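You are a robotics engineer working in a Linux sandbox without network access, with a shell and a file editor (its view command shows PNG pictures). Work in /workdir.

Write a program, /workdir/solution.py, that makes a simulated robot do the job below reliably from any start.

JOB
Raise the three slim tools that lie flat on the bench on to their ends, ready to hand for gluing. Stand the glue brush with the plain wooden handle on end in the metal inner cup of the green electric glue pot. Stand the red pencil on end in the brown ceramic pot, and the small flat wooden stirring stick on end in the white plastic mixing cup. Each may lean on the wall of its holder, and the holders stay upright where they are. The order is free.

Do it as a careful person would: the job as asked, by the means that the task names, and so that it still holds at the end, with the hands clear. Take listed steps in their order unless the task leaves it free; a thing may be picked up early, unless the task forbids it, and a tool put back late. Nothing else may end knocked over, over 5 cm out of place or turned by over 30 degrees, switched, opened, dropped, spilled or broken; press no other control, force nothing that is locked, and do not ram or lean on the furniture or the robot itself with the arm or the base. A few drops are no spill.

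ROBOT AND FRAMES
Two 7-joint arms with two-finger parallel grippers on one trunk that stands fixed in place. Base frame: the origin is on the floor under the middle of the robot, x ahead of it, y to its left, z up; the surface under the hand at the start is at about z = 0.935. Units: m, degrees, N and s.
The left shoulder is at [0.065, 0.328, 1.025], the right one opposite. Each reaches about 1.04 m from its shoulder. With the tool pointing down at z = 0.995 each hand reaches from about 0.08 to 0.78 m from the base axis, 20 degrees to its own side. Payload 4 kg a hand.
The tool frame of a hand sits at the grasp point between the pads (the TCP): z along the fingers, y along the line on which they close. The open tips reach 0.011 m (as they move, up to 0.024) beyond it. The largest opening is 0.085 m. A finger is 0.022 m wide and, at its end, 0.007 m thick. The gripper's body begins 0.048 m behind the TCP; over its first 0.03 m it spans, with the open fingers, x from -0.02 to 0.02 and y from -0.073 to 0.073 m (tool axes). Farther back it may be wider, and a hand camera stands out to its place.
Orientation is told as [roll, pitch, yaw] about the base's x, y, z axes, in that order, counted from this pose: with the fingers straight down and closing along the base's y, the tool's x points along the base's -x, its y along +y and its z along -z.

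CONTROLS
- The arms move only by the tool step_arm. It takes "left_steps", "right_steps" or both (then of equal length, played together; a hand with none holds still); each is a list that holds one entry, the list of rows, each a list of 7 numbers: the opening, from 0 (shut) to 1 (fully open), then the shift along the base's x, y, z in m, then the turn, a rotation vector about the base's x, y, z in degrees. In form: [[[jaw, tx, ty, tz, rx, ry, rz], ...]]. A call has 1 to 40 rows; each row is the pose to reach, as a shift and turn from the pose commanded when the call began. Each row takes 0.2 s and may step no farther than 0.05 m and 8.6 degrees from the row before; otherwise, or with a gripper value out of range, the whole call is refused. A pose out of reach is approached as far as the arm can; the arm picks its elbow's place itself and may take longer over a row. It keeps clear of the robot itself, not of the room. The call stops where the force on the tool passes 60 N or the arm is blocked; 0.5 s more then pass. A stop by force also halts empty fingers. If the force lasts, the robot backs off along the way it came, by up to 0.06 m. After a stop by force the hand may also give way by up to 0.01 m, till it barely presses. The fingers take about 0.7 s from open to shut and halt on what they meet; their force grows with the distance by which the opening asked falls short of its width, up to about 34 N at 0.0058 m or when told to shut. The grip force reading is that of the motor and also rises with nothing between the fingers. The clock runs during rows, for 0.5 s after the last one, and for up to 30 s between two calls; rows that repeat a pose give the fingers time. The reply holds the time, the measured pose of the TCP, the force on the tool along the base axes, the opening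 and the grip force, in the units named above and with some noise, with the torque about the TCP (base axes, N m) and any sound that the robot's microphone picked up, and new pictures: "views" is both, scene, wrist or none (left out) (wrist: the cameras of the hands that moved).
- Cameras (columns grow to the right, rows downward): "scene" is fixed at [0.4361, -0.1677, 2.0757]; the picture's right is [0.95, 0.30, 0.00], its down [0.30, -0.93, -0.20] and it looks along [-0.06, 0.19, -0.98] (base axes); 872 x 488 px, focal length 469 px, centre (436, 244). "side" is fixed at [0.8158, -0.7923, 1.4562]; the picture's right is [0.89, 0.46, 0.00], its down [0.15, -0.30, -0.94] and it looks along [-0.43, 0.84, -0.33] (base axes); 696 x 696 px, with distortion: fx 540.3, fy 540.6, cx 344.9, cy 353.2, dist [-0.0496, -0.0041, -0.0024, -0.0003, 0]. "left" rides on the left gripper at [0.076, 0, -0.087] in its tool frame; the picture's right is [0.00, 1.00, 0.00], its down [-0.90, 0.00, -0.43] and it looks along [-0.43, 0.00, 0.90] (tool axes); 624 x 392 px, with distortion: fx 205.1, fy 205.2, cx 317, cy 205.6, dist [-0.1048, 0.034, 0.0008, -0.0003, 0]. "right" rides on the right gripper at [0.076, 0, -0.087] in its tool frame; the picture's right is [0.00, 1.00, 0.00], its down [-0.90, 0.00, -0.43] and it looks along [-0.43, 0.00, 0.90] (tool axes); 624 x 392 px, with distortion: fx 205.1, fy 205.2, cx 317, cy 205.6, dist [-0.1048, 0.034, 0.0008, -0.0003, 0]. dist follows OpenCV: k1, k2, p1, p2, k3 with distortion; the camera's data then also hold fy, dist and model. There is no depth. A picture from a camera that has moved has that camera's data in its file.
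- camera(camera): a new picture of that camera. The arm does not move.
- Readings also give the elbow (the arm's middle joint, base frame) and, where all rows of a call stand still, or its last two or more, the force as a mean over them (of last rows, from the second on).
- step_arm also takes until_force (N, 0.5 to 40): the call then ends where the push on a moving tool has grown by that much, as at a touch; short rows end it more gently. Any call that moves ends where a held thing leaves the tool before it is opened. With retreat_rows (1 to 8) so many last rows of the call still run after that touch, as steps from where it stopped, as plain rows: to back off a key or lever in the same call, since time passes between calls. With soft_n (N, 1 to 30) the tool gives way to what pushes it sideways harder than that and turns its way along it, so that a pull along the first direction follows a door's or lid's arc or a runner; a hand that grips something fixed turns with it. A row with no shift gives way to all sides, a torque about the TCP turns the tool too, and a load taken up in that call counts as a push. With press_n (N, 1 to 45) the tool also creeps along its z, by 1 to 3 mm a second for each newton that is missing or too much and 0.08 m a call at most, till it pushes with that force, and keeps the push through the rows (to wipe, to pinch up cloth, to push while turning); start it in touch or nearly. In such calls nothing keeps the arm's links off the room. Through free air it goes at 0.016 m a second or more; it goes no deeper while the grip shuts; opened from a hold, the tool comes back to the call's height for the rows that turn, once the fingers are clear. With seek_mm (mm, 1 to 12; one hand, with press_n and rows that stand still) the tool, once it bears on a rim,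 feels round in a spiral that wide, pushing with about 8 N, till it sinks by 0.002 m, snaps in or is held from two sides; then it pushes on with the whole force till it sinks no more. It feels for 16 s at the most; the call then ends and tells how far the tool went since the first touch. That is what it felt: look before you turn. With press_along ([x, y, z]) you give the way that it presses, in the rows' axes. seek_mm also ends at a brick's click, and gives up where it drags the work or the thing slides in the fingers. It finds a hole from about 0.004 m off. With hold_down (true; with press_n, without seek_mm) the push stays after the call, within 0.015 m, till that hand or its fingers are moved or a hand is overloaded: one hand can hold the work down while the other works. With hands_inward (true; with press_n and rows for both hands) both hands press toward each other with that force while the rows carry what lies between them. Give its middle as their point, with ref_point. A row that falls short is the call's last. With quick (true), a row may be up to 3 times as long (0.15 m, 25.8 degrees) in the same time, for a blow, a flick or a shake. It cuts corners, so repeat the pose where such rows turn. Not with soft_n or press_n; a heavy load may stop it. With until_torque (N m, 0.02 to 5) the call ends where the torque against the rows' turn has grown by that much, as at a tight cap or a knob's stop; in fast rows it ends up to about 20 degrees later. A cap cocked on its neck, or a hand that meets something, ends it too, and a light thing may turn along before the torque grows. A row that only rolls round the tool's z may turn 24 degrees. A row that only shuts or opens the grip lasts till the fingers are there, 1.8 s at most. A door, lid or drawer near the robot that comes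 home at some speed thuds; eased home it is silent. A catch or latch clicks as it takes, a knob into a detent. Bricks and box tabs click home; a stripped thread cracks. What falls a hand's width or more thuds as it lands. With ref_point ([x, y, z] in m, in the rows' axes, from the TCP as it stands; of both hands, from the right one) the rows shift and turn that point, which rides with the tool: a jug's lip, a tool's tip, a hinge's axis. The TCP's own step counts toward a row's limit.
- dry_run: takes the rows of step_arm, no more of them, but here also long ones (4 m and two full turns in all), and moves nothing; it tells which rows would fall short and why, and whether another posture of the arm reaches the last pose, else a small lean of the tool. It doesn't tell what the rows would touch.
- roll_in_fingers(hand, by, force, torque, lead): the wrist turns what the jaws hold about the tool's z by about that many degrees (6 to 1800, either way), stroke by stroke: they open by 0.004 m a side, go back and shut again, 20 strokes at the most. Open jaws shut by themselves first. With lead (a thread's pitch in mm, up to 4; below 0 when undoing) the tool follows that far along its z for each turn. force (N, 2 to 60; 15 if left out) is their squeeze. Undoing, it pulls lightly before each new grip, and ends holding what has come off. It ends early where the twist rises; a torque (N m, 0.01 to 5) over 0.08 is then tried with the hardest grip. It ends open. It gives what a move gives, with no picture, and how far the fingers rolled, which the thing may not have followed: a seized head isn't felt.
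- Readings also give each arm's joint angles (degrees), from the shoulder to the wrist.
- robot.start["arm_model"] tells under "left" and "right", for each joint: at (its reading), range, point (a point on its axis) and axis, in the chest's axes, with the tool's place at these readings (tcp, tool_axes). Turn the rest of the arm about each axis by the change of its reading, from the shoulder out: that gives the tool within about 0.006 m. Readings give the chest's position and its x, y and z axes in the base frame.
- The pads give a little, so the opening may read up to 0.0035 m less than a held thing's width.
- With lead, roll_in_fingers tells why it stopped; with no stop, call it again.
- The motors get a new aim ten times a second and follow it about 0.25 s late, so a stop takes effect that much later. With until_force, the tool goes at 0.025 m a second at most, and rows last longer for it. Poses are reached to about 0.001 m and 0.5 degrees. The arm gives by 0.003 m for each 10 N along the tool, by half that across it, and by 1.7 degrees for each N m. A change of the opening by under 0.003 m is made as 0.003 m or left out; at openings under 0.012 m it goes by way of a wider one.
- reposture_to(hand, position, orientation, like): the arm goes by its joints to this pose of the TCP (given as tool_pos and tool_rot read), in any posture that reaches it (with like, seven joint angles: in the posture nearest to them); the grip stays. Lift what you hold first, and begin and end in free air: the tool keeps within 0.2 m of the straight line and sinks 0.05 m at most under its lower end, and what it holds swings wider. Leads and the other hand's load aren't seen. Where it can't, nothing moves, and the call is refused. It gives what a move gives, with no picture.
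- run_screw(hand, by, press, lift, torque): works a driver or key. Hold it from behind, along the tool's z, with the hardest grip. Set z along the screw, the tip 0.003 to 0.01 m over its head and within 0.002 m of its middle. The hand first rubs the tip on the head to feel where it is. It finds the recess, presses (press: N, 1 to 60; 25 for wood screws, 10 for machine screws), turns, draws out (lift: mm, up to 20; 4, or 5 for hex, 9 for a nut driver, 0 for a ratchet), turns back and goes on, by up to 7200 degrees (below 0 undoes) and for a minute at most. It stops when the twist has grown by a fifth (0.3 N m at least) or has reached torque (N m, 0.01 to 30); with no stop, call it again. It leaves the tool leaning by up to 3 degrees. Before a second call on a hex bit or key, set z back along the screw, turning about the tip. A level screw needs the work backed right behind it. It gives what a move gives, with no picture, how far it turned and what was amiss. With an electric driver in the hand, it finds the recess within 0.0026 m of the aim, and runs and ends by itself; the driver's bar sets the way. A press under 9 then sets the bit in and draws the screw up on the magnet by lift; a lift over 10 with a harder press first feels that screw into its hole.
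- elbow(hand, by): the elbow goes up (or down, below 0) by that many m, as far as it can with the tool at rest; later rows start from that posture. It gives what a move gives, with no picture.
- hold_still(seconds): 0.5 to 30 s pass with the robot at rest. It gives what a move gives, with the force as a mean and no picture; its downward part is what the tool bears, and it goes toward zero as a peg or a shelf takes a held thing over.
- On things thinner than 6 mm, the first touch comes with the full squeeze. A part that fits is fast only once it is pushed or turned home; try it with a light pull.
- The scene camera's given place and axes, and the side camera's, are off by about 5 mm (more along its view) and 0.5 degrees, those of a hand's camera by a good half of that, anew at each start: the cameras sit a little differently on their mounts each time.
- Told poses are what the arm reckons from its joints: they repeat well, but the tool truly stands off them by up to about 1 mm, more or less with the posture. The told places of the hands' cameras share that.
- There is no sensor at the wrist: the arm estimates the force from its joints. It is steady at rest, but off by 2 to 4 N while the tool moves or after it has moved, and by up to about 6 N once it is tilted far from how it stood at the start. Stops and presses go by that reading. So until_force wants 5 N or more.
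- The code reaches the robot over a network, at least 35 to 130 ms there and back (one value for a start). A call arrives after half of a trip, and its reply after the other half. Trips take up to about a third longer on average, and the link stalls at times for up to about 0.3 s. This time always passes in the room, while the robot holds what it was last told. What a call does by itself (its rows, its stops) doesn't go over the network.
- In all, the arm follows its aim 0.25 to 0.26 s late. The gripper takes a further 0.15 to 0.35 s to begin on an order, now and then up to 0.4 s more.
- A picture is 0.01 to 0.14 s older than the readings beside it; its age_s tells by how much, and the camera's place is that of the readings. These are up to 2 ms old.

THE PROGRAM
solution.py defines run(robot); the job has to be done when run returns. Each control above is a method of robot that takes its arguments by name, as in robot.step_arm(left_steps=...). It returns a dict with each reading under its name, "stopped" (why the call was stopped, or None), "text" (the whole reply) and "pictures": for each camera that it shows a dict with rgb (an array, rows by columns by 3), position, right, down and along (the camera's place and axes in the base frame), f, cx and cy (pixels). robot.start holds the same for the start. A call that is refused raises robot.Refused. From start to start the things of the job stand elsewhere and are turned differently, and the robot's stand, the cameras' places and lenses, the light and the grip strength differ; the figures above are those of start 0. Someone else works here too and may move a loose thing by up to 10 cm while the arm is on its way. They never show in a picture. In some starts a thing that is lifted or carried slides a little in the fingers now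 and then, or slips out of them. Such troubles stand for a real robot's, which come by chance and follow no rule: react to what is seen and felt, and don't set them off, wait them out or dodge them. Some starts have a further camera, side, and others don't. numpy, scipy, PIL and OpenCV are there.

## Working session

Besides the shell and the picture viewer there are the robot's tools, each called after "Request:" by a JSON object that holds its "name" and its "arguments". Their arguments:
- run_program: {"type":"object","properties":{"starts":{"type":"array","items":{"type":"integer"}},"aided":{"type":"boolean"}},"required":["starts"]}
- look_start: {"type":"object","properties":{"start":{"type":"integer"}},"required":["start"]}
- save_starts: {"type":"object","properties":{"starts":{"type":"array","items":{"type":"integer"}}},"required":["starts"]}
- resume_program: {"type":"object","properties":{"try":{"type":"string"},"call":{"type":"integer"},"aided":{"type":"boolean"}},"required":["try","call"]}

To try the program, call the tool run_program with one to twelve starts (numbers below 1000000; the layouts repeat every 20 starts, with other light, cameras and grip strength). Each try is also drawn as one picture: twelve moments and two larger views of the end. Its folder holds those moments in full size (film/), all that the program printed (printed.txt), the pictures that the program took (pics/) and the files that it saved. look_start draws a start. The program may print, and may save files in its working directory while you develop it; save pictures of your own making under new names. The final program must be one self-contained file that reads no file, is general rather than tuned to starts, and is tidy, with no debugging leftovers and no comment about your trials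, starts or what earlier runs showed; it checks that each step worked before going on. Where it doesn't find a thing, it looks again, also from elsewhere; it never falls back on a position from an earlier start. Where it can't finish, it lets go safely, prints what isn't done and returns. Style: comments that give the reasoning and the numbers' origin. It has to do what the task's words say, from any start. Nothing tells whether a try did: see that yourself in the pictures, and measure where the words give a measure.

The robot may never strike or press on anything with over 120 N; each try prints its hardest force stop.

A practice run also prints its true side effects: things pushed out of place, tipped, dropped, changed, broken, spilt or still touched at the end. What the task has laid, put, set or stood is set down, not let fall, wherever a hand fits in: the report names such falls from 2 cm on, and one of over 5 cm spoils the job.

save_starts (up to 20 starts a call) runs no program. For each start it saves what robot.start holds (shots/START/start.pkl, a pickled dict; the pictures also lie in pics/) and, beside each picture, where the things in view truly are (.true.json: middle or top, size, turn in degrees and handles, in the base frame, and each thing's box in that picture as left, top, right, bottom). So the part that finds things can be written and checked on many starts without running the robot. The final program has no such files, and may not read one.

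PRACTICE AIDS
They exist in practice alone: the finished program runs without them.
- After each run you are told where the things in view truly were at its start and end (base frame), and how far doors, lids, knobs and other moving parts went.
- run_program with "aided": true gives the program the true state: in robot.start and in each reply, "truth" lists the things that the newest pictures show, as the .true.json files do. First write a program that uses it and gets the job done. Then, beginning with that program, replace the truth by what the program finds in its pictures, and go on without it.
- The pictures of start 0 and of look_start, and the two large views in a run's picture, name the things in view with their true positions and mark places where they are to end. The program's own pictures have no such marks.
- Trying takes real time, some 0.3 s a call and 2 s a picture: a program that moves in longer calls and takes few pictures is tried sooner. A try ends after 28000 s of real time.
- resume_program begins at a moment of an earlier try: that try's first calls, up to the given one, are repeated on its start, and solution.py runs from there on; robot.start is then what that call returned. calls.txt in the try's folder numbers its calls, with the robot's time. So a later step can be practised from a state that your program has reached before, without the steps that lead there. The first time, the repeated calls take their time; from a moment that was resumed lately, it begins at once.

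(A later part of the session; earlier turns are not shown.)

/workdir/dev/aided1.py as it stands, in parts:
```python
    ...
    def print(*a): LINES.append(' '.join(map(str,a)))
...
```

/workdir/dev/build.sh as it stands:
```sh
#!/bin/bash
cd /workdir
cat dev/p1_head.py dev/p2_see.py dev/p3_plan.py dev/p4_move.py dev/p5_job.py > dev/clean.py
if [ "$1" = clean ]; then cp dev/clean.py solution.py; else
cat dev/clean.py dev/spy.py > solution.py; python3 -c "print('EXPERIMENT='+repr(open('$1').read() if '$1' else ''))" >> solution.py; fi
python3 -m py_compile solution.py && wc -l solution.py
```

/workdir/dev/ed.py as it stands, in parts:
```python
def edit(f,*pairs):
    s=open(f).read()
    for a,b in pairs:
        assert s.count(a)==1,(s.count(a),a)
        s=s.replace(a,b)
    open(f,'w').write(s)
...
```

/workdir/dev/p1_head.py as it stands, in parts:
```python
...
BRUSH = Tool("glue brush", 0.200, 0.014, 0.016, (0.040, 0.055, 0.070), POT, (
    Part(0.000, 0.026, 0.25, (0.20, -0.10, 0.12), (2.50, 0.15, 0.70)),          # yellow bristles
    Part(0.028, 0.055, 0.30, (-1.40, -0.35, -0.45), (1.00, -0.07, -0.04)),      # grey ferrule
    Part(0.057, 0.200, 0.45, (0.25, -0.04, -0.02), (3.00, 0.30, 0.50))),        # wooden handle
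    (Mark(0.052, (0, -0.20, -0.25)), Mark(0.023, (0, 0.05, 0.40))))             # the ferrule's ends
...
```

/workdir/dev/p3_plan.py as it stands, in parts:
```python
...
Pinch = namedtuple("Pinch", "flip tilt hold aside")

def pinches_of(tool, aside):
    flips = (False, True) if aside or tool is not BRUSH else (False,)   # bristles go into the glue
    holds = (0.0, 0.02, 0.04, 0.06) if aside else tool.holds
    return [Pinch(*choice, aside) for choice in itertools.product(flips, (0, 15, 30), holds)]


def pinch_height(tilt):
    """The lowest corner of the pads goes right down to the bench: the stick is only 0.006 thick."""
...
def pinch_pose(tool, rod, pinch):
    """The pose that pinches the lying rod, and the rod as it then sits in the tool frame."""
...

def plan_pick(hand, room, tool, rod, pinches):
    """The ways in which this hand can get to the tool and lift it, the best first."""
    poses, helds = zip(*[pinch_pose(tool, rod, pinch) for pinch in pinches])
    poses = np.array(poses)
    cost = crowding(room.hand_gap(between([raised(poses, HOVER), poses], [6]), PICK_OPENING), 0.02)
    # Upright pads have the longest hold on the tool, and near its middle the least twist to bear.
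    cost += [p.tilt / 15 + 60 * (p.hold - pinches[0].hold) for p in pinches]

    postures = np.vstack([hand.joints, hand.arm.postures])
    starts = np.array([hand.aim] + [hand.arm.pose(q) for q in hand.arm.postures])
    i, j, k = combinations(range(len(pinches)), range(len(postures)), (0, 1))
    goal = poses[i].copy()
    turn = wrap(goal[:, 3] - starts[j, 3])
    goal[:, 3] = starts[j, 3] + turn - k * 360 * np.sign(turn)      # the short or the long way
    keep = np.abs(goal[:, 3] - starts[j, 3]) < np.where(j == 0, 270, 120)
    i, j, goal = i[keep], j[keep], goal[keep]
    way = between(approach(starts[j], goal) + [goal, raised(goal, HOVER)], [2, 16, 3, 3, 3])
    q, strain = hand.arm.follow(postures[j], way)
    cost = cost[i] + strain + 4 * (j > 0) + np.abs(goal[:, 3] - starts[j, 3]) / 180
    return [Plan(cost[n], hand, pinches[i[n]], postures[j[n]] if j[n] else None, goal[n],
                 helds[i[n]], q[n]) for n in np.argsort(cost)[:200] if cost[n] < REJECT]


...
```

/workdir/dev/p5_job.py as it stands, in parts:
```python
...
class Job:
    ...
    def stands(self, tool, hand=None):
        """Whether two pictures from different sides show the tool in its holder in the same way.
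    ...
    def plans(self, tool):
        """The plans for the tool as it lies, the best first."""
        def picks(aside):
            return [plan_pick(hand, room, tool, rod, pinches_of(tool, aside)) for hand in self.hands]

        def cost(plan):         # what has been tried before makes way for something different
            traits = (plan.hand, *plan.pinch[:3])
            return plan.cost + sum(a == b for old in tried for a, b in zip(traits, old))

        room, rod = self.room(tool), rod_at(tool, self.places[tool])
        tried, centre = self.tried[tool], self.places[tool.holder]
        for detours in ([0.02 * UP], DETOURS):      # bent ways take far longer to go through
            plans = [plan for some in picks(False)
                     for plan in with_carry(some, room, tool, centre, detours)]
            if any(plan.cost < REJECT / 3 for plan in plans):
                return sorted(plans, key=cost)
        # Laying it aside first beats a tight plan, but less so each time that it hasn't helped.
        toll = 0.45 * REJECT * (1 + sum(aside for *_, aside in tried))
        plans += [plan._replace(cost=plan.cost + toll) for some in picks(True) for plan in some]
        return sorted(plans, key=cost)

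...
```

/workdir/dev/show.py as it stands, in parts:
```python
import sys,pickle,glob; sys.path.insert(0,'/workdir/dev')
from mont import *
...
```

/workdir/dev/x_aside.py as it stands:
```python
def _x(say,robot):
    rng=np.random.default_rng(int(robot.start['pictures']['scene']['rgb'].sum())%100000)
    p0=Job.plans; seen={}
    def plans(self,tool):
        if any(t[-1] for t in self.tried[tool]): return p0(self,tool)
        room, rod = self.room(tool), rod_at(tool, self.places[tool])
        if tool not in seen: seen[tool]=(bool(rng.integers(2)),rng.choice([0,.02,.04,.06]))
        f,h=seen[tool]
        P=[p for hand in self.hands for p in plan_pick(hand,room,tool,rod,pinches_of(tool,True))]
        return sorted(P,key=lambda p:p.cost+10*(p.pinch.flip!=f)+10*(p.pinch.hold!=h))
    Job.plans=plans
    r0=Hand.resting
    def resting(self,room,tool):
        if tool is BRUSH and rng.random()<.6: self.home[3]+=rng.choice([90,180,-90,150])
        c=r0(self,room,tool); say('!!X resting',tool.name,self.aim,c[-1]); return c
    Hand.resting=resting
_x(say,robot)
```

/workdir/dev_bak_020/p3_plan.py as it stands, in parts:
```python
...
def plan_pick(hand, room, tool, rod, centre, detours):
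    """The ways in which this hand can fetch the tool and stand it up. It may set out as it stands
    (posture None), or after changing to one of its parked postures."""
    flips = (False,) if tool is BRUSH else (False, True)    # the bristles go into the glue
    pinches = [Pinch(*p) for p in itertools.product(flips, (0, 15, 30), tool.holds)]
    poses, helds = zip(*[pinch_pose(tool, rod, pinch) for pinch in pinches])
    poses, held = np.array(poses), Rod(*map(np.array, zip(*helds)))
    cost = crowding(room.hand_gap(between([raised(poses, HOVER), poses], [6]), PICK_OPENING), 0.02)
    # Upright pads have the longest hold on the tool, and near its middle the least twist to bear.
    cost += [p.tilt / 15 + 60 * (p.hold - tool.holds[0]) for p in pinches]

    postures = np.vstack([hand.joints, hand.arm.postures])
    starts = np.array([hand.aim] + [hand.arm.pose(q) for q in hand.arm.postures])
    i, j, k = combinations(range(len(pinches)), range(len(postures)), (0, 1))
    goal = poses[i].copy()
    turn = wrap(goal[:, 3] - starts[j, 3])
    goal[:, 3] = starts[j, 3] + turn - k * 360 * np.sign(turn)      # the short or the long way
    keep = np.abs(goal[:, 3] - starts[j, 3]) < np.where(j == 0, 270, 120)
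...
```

View /workdir/runs/026_start101/film.png

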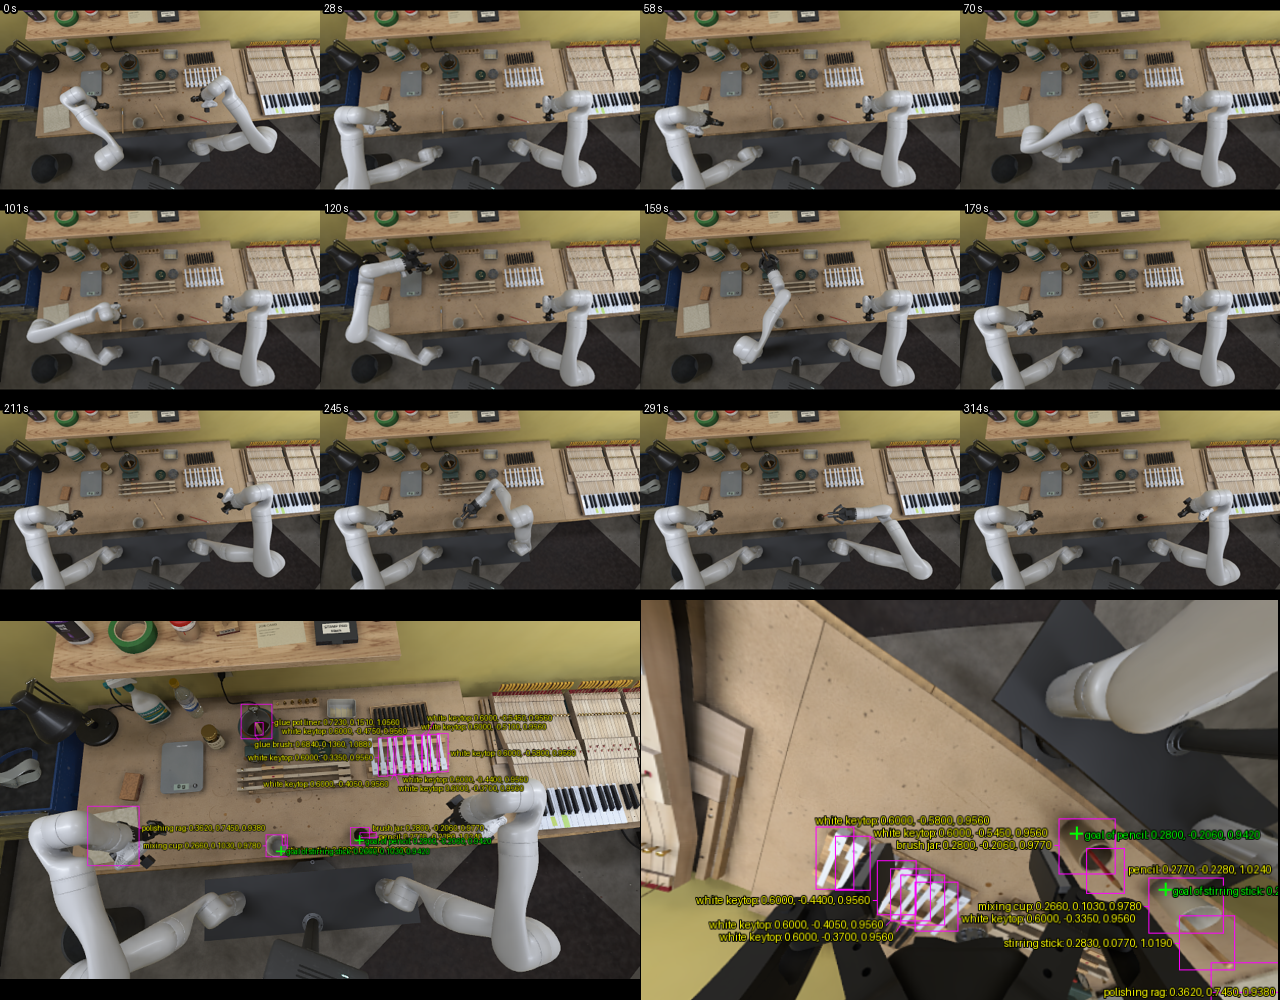

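```bash
cd /workdir; awk 'length>100{print FILENAME": "FNR}' solution.py; python -m pyflakes solution.py 2>&1 | head; sed -n 1,7p solution.py; cp solution.py good/solution_026.py
```

```text
solution.py: 1092
python3.13: No module named pyflakes
"""Stand the glue brush, the pencil and the stirring stick on end in their holders.

For each tool: find it and its holder, plan a pinch near its upper end, look again from close by,
grip, swing it upright, look at tool and holder once more, lower it to the holder's floor, let go
and see that it stands. All lengths are in m, all angles in degrees, places in the base frame.
"""
import contextlib
```

```bash
cd /workdir; sed -n 1092p solution.py; cat > /tmp/e.py <<'E'
import sys; sys.path.insert(0,'/workdir/dev')
from ed import *
edit('dev/p5_job.py',('''        def picks(aside):
            return [plan_pick(hand, room, tool, rod, pinches_of(tool, aside)) for hand in self.hands]
''','''        def picks(aside):
            return [plan_pick(hand, room, tool, rod, aside) for hand in self.hands]
'''),('''        # Laying it aside first beats a tight plan, but less so each time that it hasn't helped.
''','''        # Laying it aside first beats a plan that all but touches something (20, on top of the 25 or
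        # so of a roomy one), but less so each time that it hasn't helped.
'''))
edit('dev/p3_plan.py',('''def pinches_of(tool, aside):
    flips = (False, True) if aside or tool is not BRUSH else (False,)   # bristles go into the glue
    holds = (0.0, 0.02, 0.04, 0.06) if aside else tool.holds
    return [Pinch(*choice, aside) for choice in itertools.product(flips, (0, 15, 30), holds)]


''',''),('def plan_pick(hand, room, tool, rod, pinches):','def plan_pick(hand, room, tool, rod, aside):'),
('''    poses, helds = zip(*[pinch_pose(tool, rod, pinch) for pinch in pinches])
''','''    flips = (False, True) if aside or tool is not BRUSH else (False,)   # bristles go into the glue
    holds = (0.0, 0.02, 0.04, 0.06) if aside else tool.holds
    pinches = [Pinch(*choice, aside) for choice in itertools.product(flips, (0, 15, 30), holds)]
    poses, helds = zip(*[pinch_pose(tool, rod, pinch) for pinch in pinches])
'''),('pinches[0].hold','holds[0]'))
edit('dev/p1_head.py',('''and see that it stands. All lengths are in m, all angles in degrees, places in the base frame.
''','''and see that it stands. A tool that lies too near something for that pinch is first laid aside.
All lengths are in m, all angles in degrees, places in the base frame.
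'''))
edit('dev/x_aside.py',('pinches_of(tool,True)','True'))
E
python /tmp/e.py; bash dev/build.sh clean; awk 'length>100{print FILENAME": "FNR}' solution.py; python dev/t_aside.py one; sed -n '/^# flip: the end/,/^def pinch_height/p' solution.py
python - <<'E'
import ast,re
src=open('/workdir/solution.py').read(); t=ast.parse(src)
names=[n.name for n in ast.walk(t) if isinstance(n,(ast.FunctionDef,ast.ClassDef))]+[x.id for n in t.body if isinstance(n,ast.Assign) for g in n.targets for x in ast.walk(g) if isinstance(x,ast.Name)]
print('unused:',[n for n in names if len(re.findall(r'\b'+n+r'\b',src))<2])
print(re.findall(r'\n\n\n\n+',src), 'open(' in src)
E
```

```text
            return [plan_pick(hand, room, tool, rod, pinches_of(tool, aside)) for hand in self.hands]
1312 solution.py
(['[  0.339   0.164 183.   ] l (False, 0, 0.0, True) c48 g18', '[   0.314    0.239 -180.   ] l (False, 15, 0.04, False) c29 g29'], 28.84475642121874)
# flip: the end that lies as the rod's top goes down. tilt: of the fingers toward the end that goes
# down; the hand's camera is on that side too, so that it sees the holder. hold: as in Tool.holds.
# aside: the pinch only serves to lay a tool that is hemmed in somewhere else, so any part will do.
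Pinch = namedtuple("Pinch", "flip tilt hold aside")


def pinch_height(tilt):
unused: []
[] False
```

Request:
{"name": "run_program", "arguments": {"starts": [110,111,112,113,114,115,116,117,118,119]}}

```text
start 110: the program ran to its end; ended at 214 s after 110 calls; force stops 0; side effects: none; picture: runs/027_start110/film.png
truly, at the start (base frame, m): glue brush middle [0.3, 0.233, 0.943], turned -90.0 degrees; glue pot liner middle [0.725, 0.15, 1.056], turned -90.0 degrees; stirring stick middle [0.296, 0.071, 0.938], turned 49.0 degrees; mixing cup middle [0.414, 0.141, 0.978], turned -102.0 degrees; pencil middle [0.346, -0.062, 0.939], turned -13.0 degrees; brush jar middle [0.402, -0.216, 0.977], turned 176.0 degrees; kitchen scale tare button middle [0.534, 0.425, 0.954], slid to -0.0 (shut 0.0, open 0.002); white keytop middle [0.6, -0.335, 0.956], turned -90.0 degrees; white keytop middle [0.6, -0.37, 0.956], turned -90.0 degrees; white keytop middle [0.6, -0.3, 0.956], turned -90.0 degrees; white keytop middle [0.6, -0.405, 0.956], turned -90.0 degrees; white keytop middle [0.6, -0.44, 0.956], turned -90.0 degrees; white keytop middle [0.6, -0.475, 0.956], turned -90.0 degrees; keytop rack middle [0.597, -0.44, 0.95], turned -90.0 degrees; white keytop middle [0.6, -0.51, 0.956], turned -90.0 degrees; white keytop middle [0.6, -0.545, 0.956], turned -90.0 degrees
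truly, at the end (base frame, m): glue brush middle [0.684, 0.142, 1.089], turned 101.0 degrees; glue pot liner middle [0.725, 0.15, 1.056], turned -90.0 degrees; stirring stick middle [0.412, 0.109, 1.019], turned 89.0 degrees; mixing cup middle [0.414, 0.141, 0.978], turned -103.0 degrees; pencil middle [0.413, -0.197, 1.024], turned -119.0 degrees; brush jar middle [0.402, -0.216, 0.977], turned 176.0 degrees; kitchen scale tare button middle [0.534, 0.425, 0.954], slid to -0.0 (shut 0.0, open 0.002); white keytop middle [0.6, -0.475, 0.956], turned -90.0 degrees; white keytop middle [0.6, -0.44, 0.956], turned -90.0 degrees; white keytop middle [0.6, -0.51, 0.956], turned -90.0 degrees; white keytop middle [0.6, -0.405, 0.956], turned -90.0 degrees; white keytop middle [0.6, -0.545, 0.956], turned -90.0 degrees; white keytop middle [0.6, -0.37, 0.956], turned -90.0 degrees; polishing rag middle [0.362, 0.745, 0.938], its own corners [[0.251, 0.832, 0.938], [0.278, 0.635, 0.941], [0.473, 0.661, 0.939], [0.449, 0.855, 0.938]], 100% lying open; white keytop middle [0.6, -0.58, 0.956], turned -90.0 degrees; white keytop middle [0.6, -0.335, 0.956], turned -90.0 degrees
truly, parts that move: kitchen scale tare button slides from 0 (shut) to 2 (open) mm: -0 at the start, -0 to -0 on the way, -0 at the end; glue pot switch turns from -14 (shut) to 14 (open) degrees: -14 at the start, -14 to -14 on the way, -14 at the end; dial turns from 0 (shut) to 355 (open) degrees: 0 at the start, 0 to 0 on the way, 0 at the end; ink pad lid turns from 0 (shut) to 165 (open) degrees: -0 at the start, -0 to -0 on the way, -0 at the end; liner thermometer needle turns from 0 (shut) to 270 (open) degrees: 0 at the start, 0 to 0 on the way, 0 at the end; jacket thermometer needle turns from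 0 (shut) to 270 (open) degrees: 0 at the start, 0 to 0 on the way, 0 at the end
Setback with the pencil: the left hand didn't arrive (stopped in row 5 (left hand): the held thing left the tool; the commanded pose is now the measured one).

start 111: the program ran to its end; ended at 381 s after 206 calls; force stops 0; side effects: none; picture: runs/027_start111/film.png
truly, at the start (base frame, m): glue brush middle [0.3, 0.233, 0.943], turned -90.0 degrees; glue pot liner middle [0.725, 0.15, 1.056], turned -90.0 degrees; stirring stick middle [0.262, 0.007, 0.938], turned -102.0 degrees; mixing cup middle [0.412, 0.129, 0.978], turned 14.0 degrees; pencil middle [0.317, -0.26, 0.939], turned 130.0 degrees; brush jar middle [0.414, 0.026, 0.977], turned 122.0 degrees; kitchen scale tare button middle [0.534, 0.425, 0.954], slid to -0.0 (shut 0.0, open 0.002); white keytop middle [0.6, -0.335, 0.956], turned -90.0 degrees; white keytop middle [0.6, -0.37, 0.956], turned -90.0 degrees; white keytop middle [0.6, -0.3, 0.956], turned -90.0 degrees; white keytop middle [0.6, -0.405, 0.956], turned -90.0 degrees; white keytop middle [0.6, -0.44, 0.956], turned -90.0 degrees; white keytop middle [0.6, -0.475, 0.956], turned -90.0 degrees; keytop rack middle [0.597, -0.44, 0.95], turned -90.0 degrees; white keytop middle [0.6, -0.51, 0.956], turned -90.0 degrees; white keytop middle [0.6, -0.545, 0.956], turned -90.0 degrees
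truly, at the end (base frame, m): glue brush middle [0.686, 0.135, 1.089], turned 119.0 degrees; glue pot liner middle [0.724, 0.15, 1.056], turned -90.0 degrees; stirring stick middle [0.377, 0.096, 1.019], turned 86.0 degrees; mixing cup middle [0.377, 0.127, 0.978], turned 9.0 degrees; pencil middle [0.414, 0.004, 1.024], turned 74.0 degrees; brush jar middle [0.414, 0.026, 0.977], turned 122.0 degrees; kitchen scale tare button middle [0.534, 0.425, 0.954], slid to -0.0 (shut 0.0, open 0.002); white keytop middle [0.6, -0.475, 0.956], turned -90.0 degrees; white keytop middle [0.6, -0.44, 0.956], turned -90.0 degrees; white keytop middle [0.6, -0.51, 0.956], turned -90.0 degrees; white keytop middle [0.6, -0.405, 0.956], turned -90.0 degrees; white keytop middle [0.6, -0.545, 0.956], turned -90.0 degrees; white keytop middle [0.6, -0.37, 0.956], turned -90.0 degrees; polishing rag middle [0.362, 0.745, 0.938], its own corners [[0.251, 0.832, 0.938], [0.278, 0.635, 0.941], [0.473, 0.661, 0.939], [0.449, 0.855, 0.938]], 100% lying open; white keytop middle [0.6, -0.58, 0.956], turned -90.0 degrees; white keytop middle [0.6, -0.335, 0.956], turned -90.0 degrees
truly, parts that move: kitchen scale tare button slides from 0 (shut) to 2 (open) mm: -0 at the start, -0 to -0 on the way, -0 at the end; glue pot switch turns from -14 (shut) to 14 (open) degrees: -14 at the start, -14 to -14 on the way, -14 at the end; ink pad lid turns from 0 (shut) to 165 (open) degrees: -0 at the start, -0 to -0 on the way, -0 at the end; dial turns from 0 (shut) to 355 (open) degrees: 0 at the start, 0 to 0 on the way, 0 at the end; jacket thermometer needle turns from 0 (shut) to 270 (open) degrees: 0 at the start, 0 to 0 on the way, 0 at the end
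Setback with the stirring stick: it doesn't go into the mixing cup.
Setback with the pencil: the right hand didn't arrive (stopped in row 9 (right hand): the held thing left the tool; the commanded pose is now the measured one).
Setback with the pencil: the right hand didn't arrive (stopped in row 6 (right hand): the held thing left the tool; the commanded pose is now the measured one).
Setback with the pencil: the right hand didn't arrive (stopped in row 7 (right hand): the held thing left the tool; the commanded pose is now the measured one).
Setback with the pencil: the right hand didn't arrive (stopped in row 3 (right hand): the held thing left the tool; the commanded pose is now the measured one).

start 112: the program ran to its end; ended at 191 s after 96 calls; force stops 0; side effects: none; picture: runs/027_start112/film.png
truly, at the start (base frame, m): glue brush middle [0.35, 0.233, 0.943], turned -90.0 degrees; glue pot liner middle [0.775, 0.15, 1.056], turned -90.0 degrees; stirring stick middle [0.341, -0.009, 0.938], turned -43.0 degrees; mixing cup middle [0.4, 0.127, 0.978], turned -137.0 degrees; pencil middle [0.392, -0.404, 0.939], turned 24.0 degrees; brush jar middle [0.501, -0.313, 0.977], turned 153.0 degrees; kitchen scale tare button middle [0.584, 0.425, 0.954], slid to -0.0 (shut 0.0, open 0.002); white keytop middle [0.65, -0.335, 0.956], turned -90.0 degrees; white keytop middle [0.65, -0.37, 0.956], turned -90.0 degrees; white keytop middle [0.65, -0.3, 0.956], turned -90.0 degrees; white keytop middle [0.65, -0.405, 0.956], turned -90.0 degrees; white keytop middle [0.65, -0.44, 0.956], turned -90.0 degrees; white keytop middle [0.65, -0.475, 0.956], turned -90.0 degrees; keytop rack middle [0.647, -0.44, 0.95], turned -90.0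 degrees; white keytop middle [0.65, -0.51, 0.956], turned -90.0 degrees; white keytop middle [0.65, -0.545, 0.956], turned -90.0 degrees
truly, at the end (base frame, m): glue brush middle [0.732, 0.135, 1.088], turned 120.0 degrees; glue pot liner middle [0.771, 0.149, 1.056], turned -89.0 degrees; stirring stick middle [0.403, 0.096, 1.019], turned 96.0 degrees; mixing cup middle [0.4, 0.127, 0.978], turned -137.0 degrees; pencil middle [0.491, -0.333, 1.024], turned 62.0 degrees; brush jar middle [0.501, -0.313, 0.977], turned 153.0 degrees; kitchen scale tare button middle [0.584, 0.425, 0.954], slid to -0.0 (shut 0.0, open 0.002); polishing rag middle [0.412, 0.745, 0.938], its own corners [[0.301, 0.832, 0.938], [0.328, 0.635, 0.941], [0.523, 0.661, 0.939], [0.499, 0.855, 0.938]], 100% lying open; white keytop middle [0.65, -0.475, 0.956], turned -90.0 degrees; white keytop middle [0.65, -0.44, 0.956], turned -90.0 degrees; white keytop middle [0.65, -0.51, 0.956], turned -90.0 degrees; white keytop middle [0.65, -0.405, 0.956], turned -90.0 degrees; white keytop middle [0.65, -0.545, 0.956], turned -90.0 degrees; white keytop middle [0.65, -0.37, 0.956], turned -90.0 degrees; white keytop middle [0.65, -0.58, 0.956], turned -90.0 degrees; white keytop middle [0.65, -0.335, 0.956], turned -90.0 degrees
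truly, parts that move: kitchen scale tare button slides from 0 (shut) to 2 (open) mm: -0 at the start, -0 to -0 on the way, -0 at the end; glue pot switch turns from -14 (shut) to 14 (open) degrees: -14 at the start, -14 to -14 on the way, -14 at the end; dial turns from 0 (shut) to 355 (open) degrees: 0 at the start, 0 to 0 on the way, 0 at the end; ink pad lid turns from 0 (shut) to 165 (open) degrees: -0 at the start, -0 to -0 on the way, -0 at the end; liner thermometer needle turns from 0 (shut) to 270 (open) degrees: 0 at the start, 0 to 0 on the way, 0 at the end; jacket thermometer needle turns from 0 (shut) to 270 (open) degrees: 0 at the start, 0 to 0 on the way, 0 at the end

start 113: the program ran to its end; ended at 707 s after 393 calls; force stops 0; side effects: glue brush was dropped, not set down; picture: runs/027_start113/film.png
truly, at the start (base frame, m): glue brush middle [0.3, 0.233, 0.943], turned -90.0 degrees; glue pot liner middle [0.725, 0.15, 1.056], turned -90.0 degrees; stirring stick middle [0.308, -0.01, 0.938], turned -101.0 degrees; mixing cup middle [0.41, 0.032, 0.978], turned 0.0 degrees; pencil middle [0.299, -0.219, 0.939], turned -171.0 degrees; brush jar middle [0.435, -0.174, 0.977], turned 170.0 degrees; kitchen scale tare button middle [0.534, 0.425, 0.954], slid to -0.0 (shut 0.0, open 0.002); white keytop middle [0.6, -0.335, 0.956], turned -90.0 degrees; white keytop middle [0.6, -0.37, 0.956], turned -90.0 degrees; white keytop middle [0.6, -0.3, 0.956], turned -90.0 degrees; white keytop middle [0.6, -0.405, 0.956], turned -90.0 degrees; white keytop middle [0.6, -0.44, 0.956], turned -90.0 degrees; white keytop middle [0.6, -0.475, 0.956], turned -90.0 degrees; keytop rack middle [0.597, -0.44, 0.95],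 turned -90.0 degrees; white keytop middle [0.6, -0.51, 0.956], turned -90.0 degrees; white keytop middle [0.6, -0.545, 0.956], turned -90.0 degrees
truly, at the end (base frame, m): glue brush middle [0.611, 0.176, 0.943], turned 180.0 degrees; glue pot liner middle [0.725, 0.15, 1.056], turned -90.0 degrees; stirring stick middle [0.393, 0.002, 1.019], turned -120.0 degrees; mixing cup middle [0.41, 0.029, 0.978], turned -4.0 degrees; pencil middle [0.426, -0.195, 1.025], turned -120.0 degrees; brush jar middle [0.435, -0.174, 0.977], turned 170.0 degrees; kitchen scale tare button middle [0.534, 0.425, 0.954], slid to -0.0 (shut 0.0, open 0.002); white keytop middle [0.6, -0.475, 0.956], turned -90.0 degrees; white keytop middle [0.6, -0.44, 0.956], turned -90.0 degrees; white keytop middle [0.6, -0.51, 0.956], turned -90.0 degrees; white keytop middle [0.6, -0.405, 0.956], turned -90.0 degrees; white keytop middle [0.6, -0.545, 0.956], turned -90.0 degrees; white keytop middle [0.6, -0.37, 0.956], turned -90.0 degrees; polishing rag middle [0.362, 0.745, 0.938], its own corners [[0.251, 0.832, 0.938], [0.278, 0.635, 0.941], [0.473, 0.661, 0.939], [0.449, 0.855, 0.938]], 100% lying open; white keytop middle [0.6, -0.58, 0.956], turned -90.0 degrees; white keytop middle [0.6, -0.335, 0.956], turned -90.0 degrees
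truly, parts that move: kitchen scale tare button slides from 0 (shut) to 2 (open) mm: -0 at the start, -0 to -0 on the way, -0 at the end; dial turns from 0 (shut) to 355 (open) degrees: 0 at the start, 0 to 0 on the way, 0 at the end; glue pot switch turns from -14 (shut) to 14 (open) degrees: -14 at the start, -14 to -14 on the way, -14 at the end; jacket thermometer needle turns from 0 (shut) to 270 (open) degrees: 0 at the start, 0 to 0 on the way, 0 at the end; liner thermometer needle turns from 0 (shut) to 270 (open) degrees: 0 at the start, 0 to 0 on the way, 0 at the end
Setback with the glue brush: the left hand didn't arrive (stopped in row 20 (left hand): the held thing left the tool; the commanded pose is now the measured one).
Setback with the glue brush: it isn't found.
Setback with the glue brush: it isn't found.
Setback with the pencil: the right hand didn't arrive (stopped in row 9 (right hand): the held thing left the tool; the commanded pose is now the measured one).
Setback with the glue brush: it isn't found.
Setback with the glue brush: it isn't found.
Setback with the glue brush: it isn't found.
Setback with the glue brush: it isn't found.
Setback with the glue brush: it isn't found.
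Setback with the glue brush: it isn't found.
Not done: the glue brush isn't seen standing in the glue pot.

start 114: the program ran to its end; ended at 188 s after 94 calls; force stops 0; side effects: none; picture: runs/027_start114/film.png
truly, at the start (base frame, m): glue brush middle [0.3, 0.233, 0.943], turned -90.0 degrees; glue pot liner middle [0.725, 0.15, 1.056], turned -90.0 degrees; stirring stick middle [0.359, 0.078, 0.938], turned 88.0 degrees; mixing cup middle [0.426, 0.001, 0.978], turned -3.0 degrees; pencil middle [0.36, -0.254, 0.939], turned -173.0 degrees; brush jar middle [0.32, -0.178, 0.977], turned -105.0 degrees; kitchen scale tare button middle [0.534, 0.425, 0.954], slid to -0.0 (shut 0.0, open 0.002); white keytop middle [0.6, -0.335, 0.956], turned -90.0 degrees; white keytop middle [0.6, -0.37, 0.956], turned -90.0 degrees; white keytop middle [0.6, -0.3, 0.956], turned -90.0 degrees; white keytop middle [0.6, -0.405, 0.956], turned -90.0 degrees; white keytop middle [0.6, -0.44, 0.956], turned -90.0 degrees; white keytop middle [0.6, -0.475, 0.956], turned -90.0 degrees; keytop rack middle [0.597, -0.44, 0.95], turned -90.0 degrees; white keytop middle [0.6, -0.51, 0.956], turned -90.0 degrees; white keytop middle [0.6, -0.545, 0.956], turned -90.0 degrees
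truly, at the end (base frame, m): glue brush middle [0.691, 0.175, 1.087], turned 53.0 degrees; glue pot liner middle [0.725, 0.15, 1.056], turned -90.0 degrees; stirring stick middle [0.427, 0.033, 1.019], turned 89.0 degrees; mixing cup middle [0.426, 0.001, 0.978], turned -3.0 degrees; pencil middle [0.324, -0.201, 1.024], turned 98.0 degrees; brush jar middle [0.32, -0.178, 0.977], turned -105.0 degrees; kitchen scale tare button middle [0.534, 0.425, 0.954], slid to -0.0 (shut 0.0, open 0.002); white keytop middle [0.6, -0.475, 0.956], turned -90.0 degrees; white keytop middle [0.6, -0.44, 0.956], turned -90.0 degrees; white keytop middle [0.6, -0.51, 0.956], turned -90.0 degrees; white keytop middle [0.6, -0.405, 0.956], turned -90.0 degrees; white keytop middle [0.6, -0.545, 0.956], turned -90.0 degrees; white keytop middle [0.6, -0.37, 0.956], turned -90.0 degrees; polishing rag middle [0.362, 0.745, 0.938], its own corners [[0.251, 0.832, 0.938], [0.278, 0.635, 0.941], [0.473, 0.661, 0.939], [0.449, 0.855, 0.938]], 100% lying open; white keytop middle [0.6, -0.58, 0.956], turned -90.0 degrees; white keytop middle [0.6, -0.335, 0.956], turned -90.0 degrees
truly, parts that move: kitchen scale tare button slides from 0 (shut) to 2 (open) mm: -0 at the start, -0 to -0 on the way, -0 at the end; dial turns from 0 (shut) to 355 (open) degrees: 0 at the start, 0 to 0 on the way, 0 at the end; glue pot switch turns from -14 (shut) to 14 (open) degrees: -14 at the start, -14 to -14 on the way, -14 at the end; liner thermometer needle turns from 0 (shut) to 270 (open) degrees: 0 at the start, 0 to 0 on the way, 0 at the end; jacket thermometer needle turns from 0 (shut) to 270 (open) degrees: 0 at the start, 0 to 0 on the way, 0 at the end

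start 115: the program ran to its end; ended at 230 s after 117 calls; force stops 0; side effects: none; picture: runs/027_start115/film.png
truly, at the start (base frame, m): glue brush middle [0.3, 0.233, 0.943], turned -90.0 degrees; glue pot liner middle [0.725, 0.15, 1.056], turned -90.0 degrees; stirring stick middle [0.388, 0.014, 0.938], turned -159.0 degrees; mixing cup middle [0.387, 0.12, 0.978], turned -35.0 degrees; pencil middle [0.262, -0.06, 0.939], turned 81.0 degrees; brush jar middle [0.392, -0.214, 0.977], turned 163.0 degrees; kitchen scale tare button middle [0.534, 0.425, 0.954], slid to -0.0 (shut 0.0, open 0.002); white keytop middle [0.6, -0.335, 0.956], turned -90.0 degrees; white keytop middle [0.6, -0.37, 0.956], turned -90.0 degrees; white keytop middle [0.6, -0.3, 0.956], turned -90.0 degrees; white keytop middle [0.6, -0.405, 0.956], turned -90.0 degrees; white keytop middle [0.6, -0.44, 0.956], turned -90.0 degrees; white keytop middle [0.6, -0.475, 0.956], turned -90.0 degrees; keytop rack middle [0.597, -0.44, 0.95], turned -90.0 degrees; white keytop middle [0.6, -0.51, 0.956], turned -90.0 degrees; white keytop middle [0.6, -0.545, 0.956], turned -90.0 degrees
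truly, at the end (base frame, m): glue brush middle [0.687, 0.134, 1.089], turned 127.0 degrees; glue pot liner middle [0.725, 0.15, 1.056], turned -90.0 degrees; stirring stick middle [0.393, 0.1, 1.006], turned -74.0 degrees; mixing cup middle [0.387, 0.121, 0.978], turned -35.0 degrees; pencil middle [0.409, -0.222, 1.015], turned -21.0 degrees; brush jar middle [0.392, -0.214, 0.977], turned 163.0 degrees; kitchen scale tare button middle [0.534, 0.425, 0.954], slid to -0.0 (shut 0.0, open 0.002); white keytop middle [0.6, -0.44, 0.956], turned -90.0 degrees; white keytop middle [0.6, -0.405, 0.956], turned -90.0 degrees; white keytop middle [0.6, -0.545, 0.956], turned -90.0 degrees; white keytop middle [0.6, -0.37, 0.956], turned -90.0 degrees; polishing rag middle [0.362, 0.745, 0.938], its own corners [[0.251, 0.832, 0.938], [0.278, 0.635, 0.941], [0.473, 0.661, 0.939], [0.449, 0.855, 0.938]], 100% lying open; white keytop middle [0.6, -0.58, 0.956], turned -90.0 degrees; white keytop middle [0.6, -0.335, 0.956], turned -90.0 degrees; keytop rack middle [0.597, -0.44, 0.95], turned -90.0 degrees; white keytop middle [0.6, -0.3, 0.956], turned -90.0 degrees
truly, parts that move: kitchen scale tare button slides from 0 (shut) to 2 (open) mm: -0 at the start, -0 to -0 on the way, -0 at the end; glue pot switch turns from -14 (shut) to 14 (open) degrees: -14 at the start, -14 to -14 on the way, -14 at the end; dial turns from 0 (shut) to 355 (open) degrees: 0 at the start, 0 to 0 on the way, 0 at the end; ink pad lid turns from 0 (shut) to 165 (open) degrees: -0 at the start, -0 to -0 on the way, -0 at the end; liner thermometer needle turns from 0 (shut) to 270 (open) degrees: 0 at the start, 0 to 0 on the way, 0 at the end; jacket thermometer needle turns from 0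 (shut) to 270 (open) degrees: 0 at the start, 0 to 0 on the way, 0 at the end
Setback with the glue brush: the left hand didn't arrive (stopped in row 6 (left hand): the held thing left the tool; the commanded pose is now the measured one).

start 116: the program ran to its end; ended at 242 s after 122 calls; force stops 0; side effects: none; picture: runs/027_start116/film.png
truly, at the start (base frame, m): glue brush middle [0.25, 0.233, 0.943], turned -90.0 degrees; glue pot liner middle [0.675, 0.15, 1.056], turned -90.0 degrees; stirring stick middle [0.239, -0.063, 0.938], turned -178.0 degrees; mixing cup middle [0.363, 0.014, 0.978], turned -58.0 degrees; pencil middle [0.26, -0.228, 0.939], turned 73.0 degrees; brush jar middle [0.382, -0.219, 0.977], turned -104.0 degrees; kitchen scale tare button middle [0.484, 0.425, 0.954], slid to -0.0 (shut 0.0, open 0.002); white keytop middle [0.55, -0.335, 0.956], turned -90.0 degrees; white keytop middle [0.55, -0.37, 0.956], turned -90.0 degrees; white keytop middle [0.55, -0.3, 0.956], turned -90.0 degrees; white keytop middle [0.55, -0.405, 0.956], turned -90.0 degrees; white keytop middle [0.55, -0.44, 0.956], turned -90.0 degrees; white keytop middle [0.55, -0.475, 0.956], turned -90.0 degrees; keytop rack middle [0.547, -0.44, 0.95], turned -90.0 degrees; white keytop middle [0.55, -0.51, 0.956], turned -90.0 degrees; kitchen scale middle [0.57, 0.48, 0.944], turned -90.0 degrees
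truly, at the end (base frame, m): glue brush middle [0.642, 0.175, 1.088], turned 62.0 degrees; glue pot liner middle [0.675, 0.15, 1.056], turned -90.0 degrees; stirring stick middle [0.382, -0.013, 1.019], turned -55.0 degrees; mixing cup middle [0.365, 0.013, 0.978], turned -59.0 degrees; pencil middle [0.377, -0.241, 1.025], turned -105.0 degrees; brush jar middle [0.382, -0.219, 0.977], turned -104.0 degrees; kitchen scale tare button middle [0.484, 0.425, 0.954], slid to -0.0 (shut 0.0, open 0.002); white keytop middle [0.55, -0.475, 0.956], turned -90.0 degrees; white keytop middle [0.55, -0.44, 0.956], turned -90.0 degrees; white keytop middle [0.55, -0.51, 0.956], turned -90.0 degrees; white keytop middle [0.55, -0.405, 0.956], turned -90.0 degrees; white keytop middle [0.55, -0.545, 0.956], turned -90.0 degrees; white keytop middle [0.55, -0.37, 0.956], turned -90.0 degrees; white keytop middle [0.55, -0.58, 0.956], turned -90.0 degrees; white keytop middle [0.55, -0.335, 0.956], turned -90.0 degrees; keytop rack middle [0.547, -0.44, 0.95], turned -90.0 degrees
truly, parts that move: kitchen scale tare button slides from 0 (shut) to 2 (open) mm: -0 at the start, -0 to -0 on the way, -0 at the end; glue pot switch turns from -14 (shut) to 14 (open) degrees: -14 at the start, -14 to -14 on the way, -14 at the end; dial turns from 0 (shut) to 355 (open) degrees: 0 at the start, 0 to 0 on the way, 0 at the end; liner thermometer needle turns from 0 (shut) to 270 (open) degrees: 0 at the start, 0 to 0 on the way, 0 at the end
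Setback with the stirring stick: it can't be brought to the mixing cup.

start 117: the program ran to its end; ended at 218 s after 109 calls; force stops 0; side effects: none; picture: runs/027_start117/film.png
truly, at the start (base frame, m): glue brush middle [0.3, 0.233, 0.943], turned -90.0 degrees; glue pot liner middle [0.725, 0.15, 1.056], turned -90.0 degrees; stirring stick middle [0.304, 0.133, 0.938], turned 40.0 degrees; mixing cup middle [0.366, 0.003, 0.978], turned -44.0 degrees; pencil middle [0.26, -0.361, 0.939], turned -96.0 degrees; brush jar middle [0.401, -0.142, 0.977], turned -57.0 degrees; kitchen scale tare button middle [0.534, 0.425, 0.954], slid to -0.0 (shut 0.0, open 0.002); white keytop middle [0.6, -0.335, 0.956], turned -90.0 degrees; white keytop middle [0.6, -0.37, 0.956], turned -90.0 degrees; white keytop middle [0.6, -0.3, 0.956], turned -90.0 degrees; white keytop middle [0.6, -0.405, 0.956], turned -90.0 degrees; white keytop middle [0.6, -0.44, 0.956], turned -90.0 degrees; white keytop middle [0.6, -0.475, 0.956], turned -90.0 degrees; keytop rack middle [0.597, -0.44, 0.95], turned -90.0 degrees; white keytop middle [0.6, -0.51, 0.956], turned -90.0 degrees; white keytop middle [0.6, -0.545, 0.956], turned -90.0 degrees
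truly, at the end (base frame, m): glue brush middle [0.702, 0.144, 1.066], turned 123.0 degrees; glue pot liner middle [0.725, 0.15, 1.056], turned -90.0 degrees; stirring stick middle [0.371, 0.034, 1.018], turned -100.0 degrees; mixing cup middle [0.366, 0.003, 0.978], turned -44.0 degrees; pencil middle [0.399, -0.164, 1.025], turned 82.0 degrees; brush jar middle [0.401, -0.142, 0.977], turned -57.0 degrees; kitchen scale tare button middle [0.534, 0.425, 0.954], slid to -0.0 (shut 0.0, open 0.002); white keytop middle [0.6, -0.475, 0.956], turned -90.0 degrees; white keytop middle [0.6, -0.44, 0.956], turned -90.0 degrees; white keytop middle [0.6, -0.51, 0.956], turned -90.0 degrees; white keytop middle [0.6, -0.405, 0.956], turned -90.0 degrees; white keytop middle [0.6, -0.545, 0.956], turned -90.0 degrees; white keytop middle [0.6, -0.37, 0.956], turned -90.0 degrees; polishing rag middle [0.362, 0.745, 0.938], its own corners [[0.251, 0.832, 0.938], [0.278, 0.635, 0.941], [0.473, 0.661, 0.939], [0.449, 0.855, 0.938]], 100% lying open; white keytop middle [0.6, -0.58, 0.956], turned -90.0 degrees; white keytop middle [0.6, -0.335, 0.956], turned -90.0 degrees
truly, parts that move: kitchen scale tare button slides from 0 (shut) to 2 (open) mm: -0 at the start, -0 to -0 on the way, -0 at the end; dial turns from 0 (shut) to 355 (open) degrees: 0 at the start, 0 to 0 on the way, 0 at the end; glue pot switch turns from -14 (shut) to 14 (open) degrees: -14 at the start, -14 to -14 on the way, -14 at the end; ink pad lid turns from 0 (shut) to 165 (open) degrees: -0 at the start, -0 to -0 on the way, -0 at the end; liner thermometer needle turns from 0 (shut) to 270 (open) degrees: 0 at the start, 0 to 0 on the way, 0 at the end; jacket thermometer needle turns from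 0 (shut) to 270 (open) degrees: 0 at the start, 0 to 0 on the way, 0 at the end
Setback with the pencil: the right hand didn't arrive (stopped in row 9 (right hand): the held thing left the tool; the commanded pose is now the measured one).

start 118: the program ran to its end; ended at 204 s after 95 calls; force stops 0; side effects: none; picture: runs/027_start118/film.png
truly, at the start (base frame, m): glue brush middle [0.35, 0.183, 0.943], turned -90.0 degrees; glue pot liner middle [0.775, 0.1, 1.056], turned -90.0 degrees; stirring stick middle [0.333, 0.085, 0.938], turned -148.0 degrees; mixing cup middle [0.483, -0.051, 0.978], turned 179.0 degrees; pencil middle [0.403, -0.159, 0.939], turned -162.0 degrees; brush jar middle [0.463, -0.306, 0.977], turned -88.0 degrees; kitchen scale tare button middle [0.584, 0.375, 0.954], slid to -0.0 (shut 0.0, open 0.002); white keytop middle [0.65, -0.35, 0.956], turned -90.0 degrees; white keytop middle [0.65, -0.385, 0.956], turned -90.0 degrees; white keytop middle [0.65, -0.42, 0.956], turned -90.0 degrees; white keytop middle [0.65, -0.455, 0.956], turned -90.0 degrees; white keytop middle [0.65, -0.49, 0.956], turned -90.0 degrees; white keytop middle [0.65, -0.525, 0.956], turned -90.0 degrees; kitchen scale middle [0.67, 0.43, 0.944], turned -90.0 degrees; keytop rack middle [0.647, -0.49, 0.95], turned -90.0 degrees; key lead middle [0.682, -0.262, 0.944], turned -90.0 degrees
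truly, at the end (base frame, m): glue brush middle [0.747, 0.13, 1.088], turned 48.0 degrees; glue pot liner middle [0.775, 0.1, 1.056], turned -90.0 degrees; stirring stick middle [0.482, -0.018, 1.019], turned 92.0 degrees; mixing cup middle [0.484, -0.049, 0.978], turned -178.0 degrees; pencil middle [0.444, -0.293, 1.025], turned 145.0 degrees; brush jar middle [0.463, -0.306, 0.977], turned -88.0 degrees; polishing rag middle [0.412, 0.695, 0.938], its own corners [[0.301, 0.782, 0.938], [0.328, 0.585, 0.941], [0.523, 0.611, 0.939], [0.499, 0.805, 0.938]], 100% lying open; kitchen scale tare button middle [0.584, 0.375, 0.954], slid to -0.0 (shut 0.0, open 0.002); white keytop middle [0.65, -0.455, 0.956], turned -90.0 degrees; white keytop middle [0.65, -0.49, 0.956], turned -90.0 degrees; white keytop middle [0.65, -0.42, 0.956], turned -90.0 degrees; white keytop middle [0.65, -0.525, 0.956], turned -90.0 degrees; white keytop middle [0.65, -0.385, 0.956], turned -90.0 degrees; white keytop middle [0.65, -0.56, 0.956], turned -90.0 degrees; white keytop middle [0.65, -0.35, 0.956], turned -90.0 degrees; sanding block middle [0.6, 0.63, 0.95], turned -10.0 degrees
truly, parts that move: kitchen scale tare button slides from 0 (shut) to 2 (open) mm: -0 at the start, -0 to -0 on the way, -0 at the end; glue pot switch turns from -14 (shut) to 14 (open) degrees: -14 at the start, -14 to -14 on the way, -14 at the end; dial turns from 0 (shut) to 355 (open) degrees: 0 at the start, 0 to 0 on the way, 0 at the end; liner thermometer needle turns from 0 (shut) to 270 (open) degrees: 0 at the start, 0 to 0 on the way, 0 at the end; jacket thermometer needle turns from 0 (shut) to 270 (open) degrees: 0 at the start, 0 to 0 on the way, 0 at the end

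start 119: the program ran to its end; ended at 201 s after 100 calls; force stops 0; side effects: none; picture: runs/027_start119/film.png
truly, at the start (base frame, m): glue brush middle [0.35, 0.233, 0.943], turned -90.0 degrees; glue pot liner middle [0.775, 0.15, 1.056], turned -90.0 degrees; stirring stick middle [0.45, -0.08, 0.938], turned -80.0 degrees; mixing cup middle [0.429, 0.089, 0.978], turned -65.0 degrees; pencil middle [0.448, -0.353, 0.939], turned 124.0 degrees; brush jar middle [0.479, -0.219, 0.977], turned -66.0 degrees; kitchen scale tare button middle [0.584, 0.425, 0.954], slid to -0.0 (shut 0.0, open 0.002); white keytop middle [0.65, -0.335, 0.956], turned -90.0 degrees; white keytop middle [0.65, -0.37, 0.956], turned -90.0 degrees; white keytop middle [0.65, -0.3, 0.956], turned -90.0 degrees; white keytop middle [0.65, -0.405, 0.956], turned -90.0 degrees; white keytop middle [0.65, -0.44, 0.956], turned -90.0 degrees; white keytop middle [0.65, -0.475, 0.956], turned -90.0 degrees; keytop rack middle [0.647, -0.44, 0.95], turned -90.0 degrees; white keytop middle [0.65, -0.51, 0.956], turned -90.0 degrees; white keytop middle [0.65, -0.545, 0.956], turned -90.0 degrees
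truly, at the end (base frame, m): glue brush middle [0.742, 0.176, 1.088], turned 54.0 degrees; glue pot liner middle [0.775, 0.15, 1.056], turned -90.0 degrees; stirring stick middle [0.422, 0.12, 1.019], turned -77.0 degrees; mixing cup middle [0.429, 0.089, 0.978], turned -65.0 degrees; pencil middle [0.469, -0.24, 1.024], turned -120.0 degrees; brush jar middle [0.479, -0.219, 0.977], turned -66.0 degrees; kitchen scale tare button middle [0.584, 0.425, 0.954], slid to -0.0 (shut 0.0, open 0.002); polishing rag middle [0.412, 0.745, 0.938], its own corners [[0.301, 0.832, 0.938], [0.328, 0.635, 0.941], [0.523, 0.661, 0.939], [0.499, 0.855, 0.938]], 100% lying open; white keytop middle [0.65, -0.475, 0.956], turned -90.0 degrees; white keytop middle [0.65, -0.44, 0.956], turned -90.0 degrees; white keytop middle [0.65, -0.51, 0.956], turned -90.0 degrees; white keytop middle [0.65, -0.405, 0.956], turned -90.0 degrees; white keytop middle [0.65, -0.545, 0.956], turned -90.0 degrees; white keytop middle [0.65, -0.37, 0.956], turned -90.0 degrees; white keytop middle [0.65, -0.58, 0.956], turned -90.0 degrees; white keytop middle [0.65, -0.335, 0.956], turned -90.0 degrees
truly, parts that move: kitchen scale tare button slides from 0 (shut) to 2 (open) mm: -0 at the start, -0 to -0 on the way, -0 at the end; glue pot switch turns from -14 (shut) to 14 (open) degrees: -14 at the start, -14 to -14 on the way, -14 at the end; dial turns from 0 (shut) to 355 (open) degrees: 0 at the start, 0 to 0 on the way, 0 at the end; liner thermometer needle turns from 0 (shut) to 270 (open) degrees: 0 at the start, 0 to 0 on the way, 0 at the end; jacket thermometer needle turns from 0 (shut) to 270 (open) degrees: 0 at the start, 0 to 0 on the way, 0 at the end
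```

```bash
cd /workdir; cp solution.py good/solution_027.py; ls runs/027_start113 runs/027_start113/film; ls runs/027_start113/pics | head -24 | tr '\n' ' '; head -34 runs/027_start113/calls.txt | tr '\n' ';'
```

```text
runs/027_start113:
calls.txt
film
film.png
pics
printed.txt
solution.py

runs/027_start113/film:
00_0s.png
01_49s.png
02_100s.png
03_142s.png
04_228s.png
05_301s.png
06_375s.png
07_454s.png
08_544s.png
09_546s.png
10_651s.png
11_707s.png
000_left.json 000_left.png 000_right.json 000_right.png 000_scene.json 000_scene.png 000_side.json 000_side.png 007_scene.json 007_scene.png 010_left.json 010_left.png 012_left.json 012_left.png 016_right.json 016_right.png 022_left.json 022_left.png 026_left.json 026_left.png 029_left.json 029_left.png 032_left.json 032_left.png 1 2.0 s step_arm;2 5.7 s reposture_to;3 7.7 s step_arm;4 11.3 s reposture_to;5 11.4 s camera;6 18.1 s step_arm;7 18.1 s camera;8 21.1 s step_arm;9 21.1 s camera;10 25.0 s step_arm;11 28.5 s step_arm;12 28.6 s camera;13 32.6 s step_arm;14 37.2 s reposture_to;15 43.0 s step_arm;16 43.1 s camera;17 45.3 s step_arm;18 49.1 s step_arm;19 49.1 s camera;20 51.5 s step_arm;21 53.7 s step_arm;22 53.8 s camera;23 56.4 s step_arm;24 56.5 s camera;25 61.2 s step_arm;26 63.1 s step_arm;27 64.3 s step_arm;28 65.5 s step_arm;29 68.9 s step_arm;30 72.4 s reposture_to;31 72.5 s camera;32 80.1 s step_arm;33 80.2 s camera;34 81.9 s step_arm;
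```

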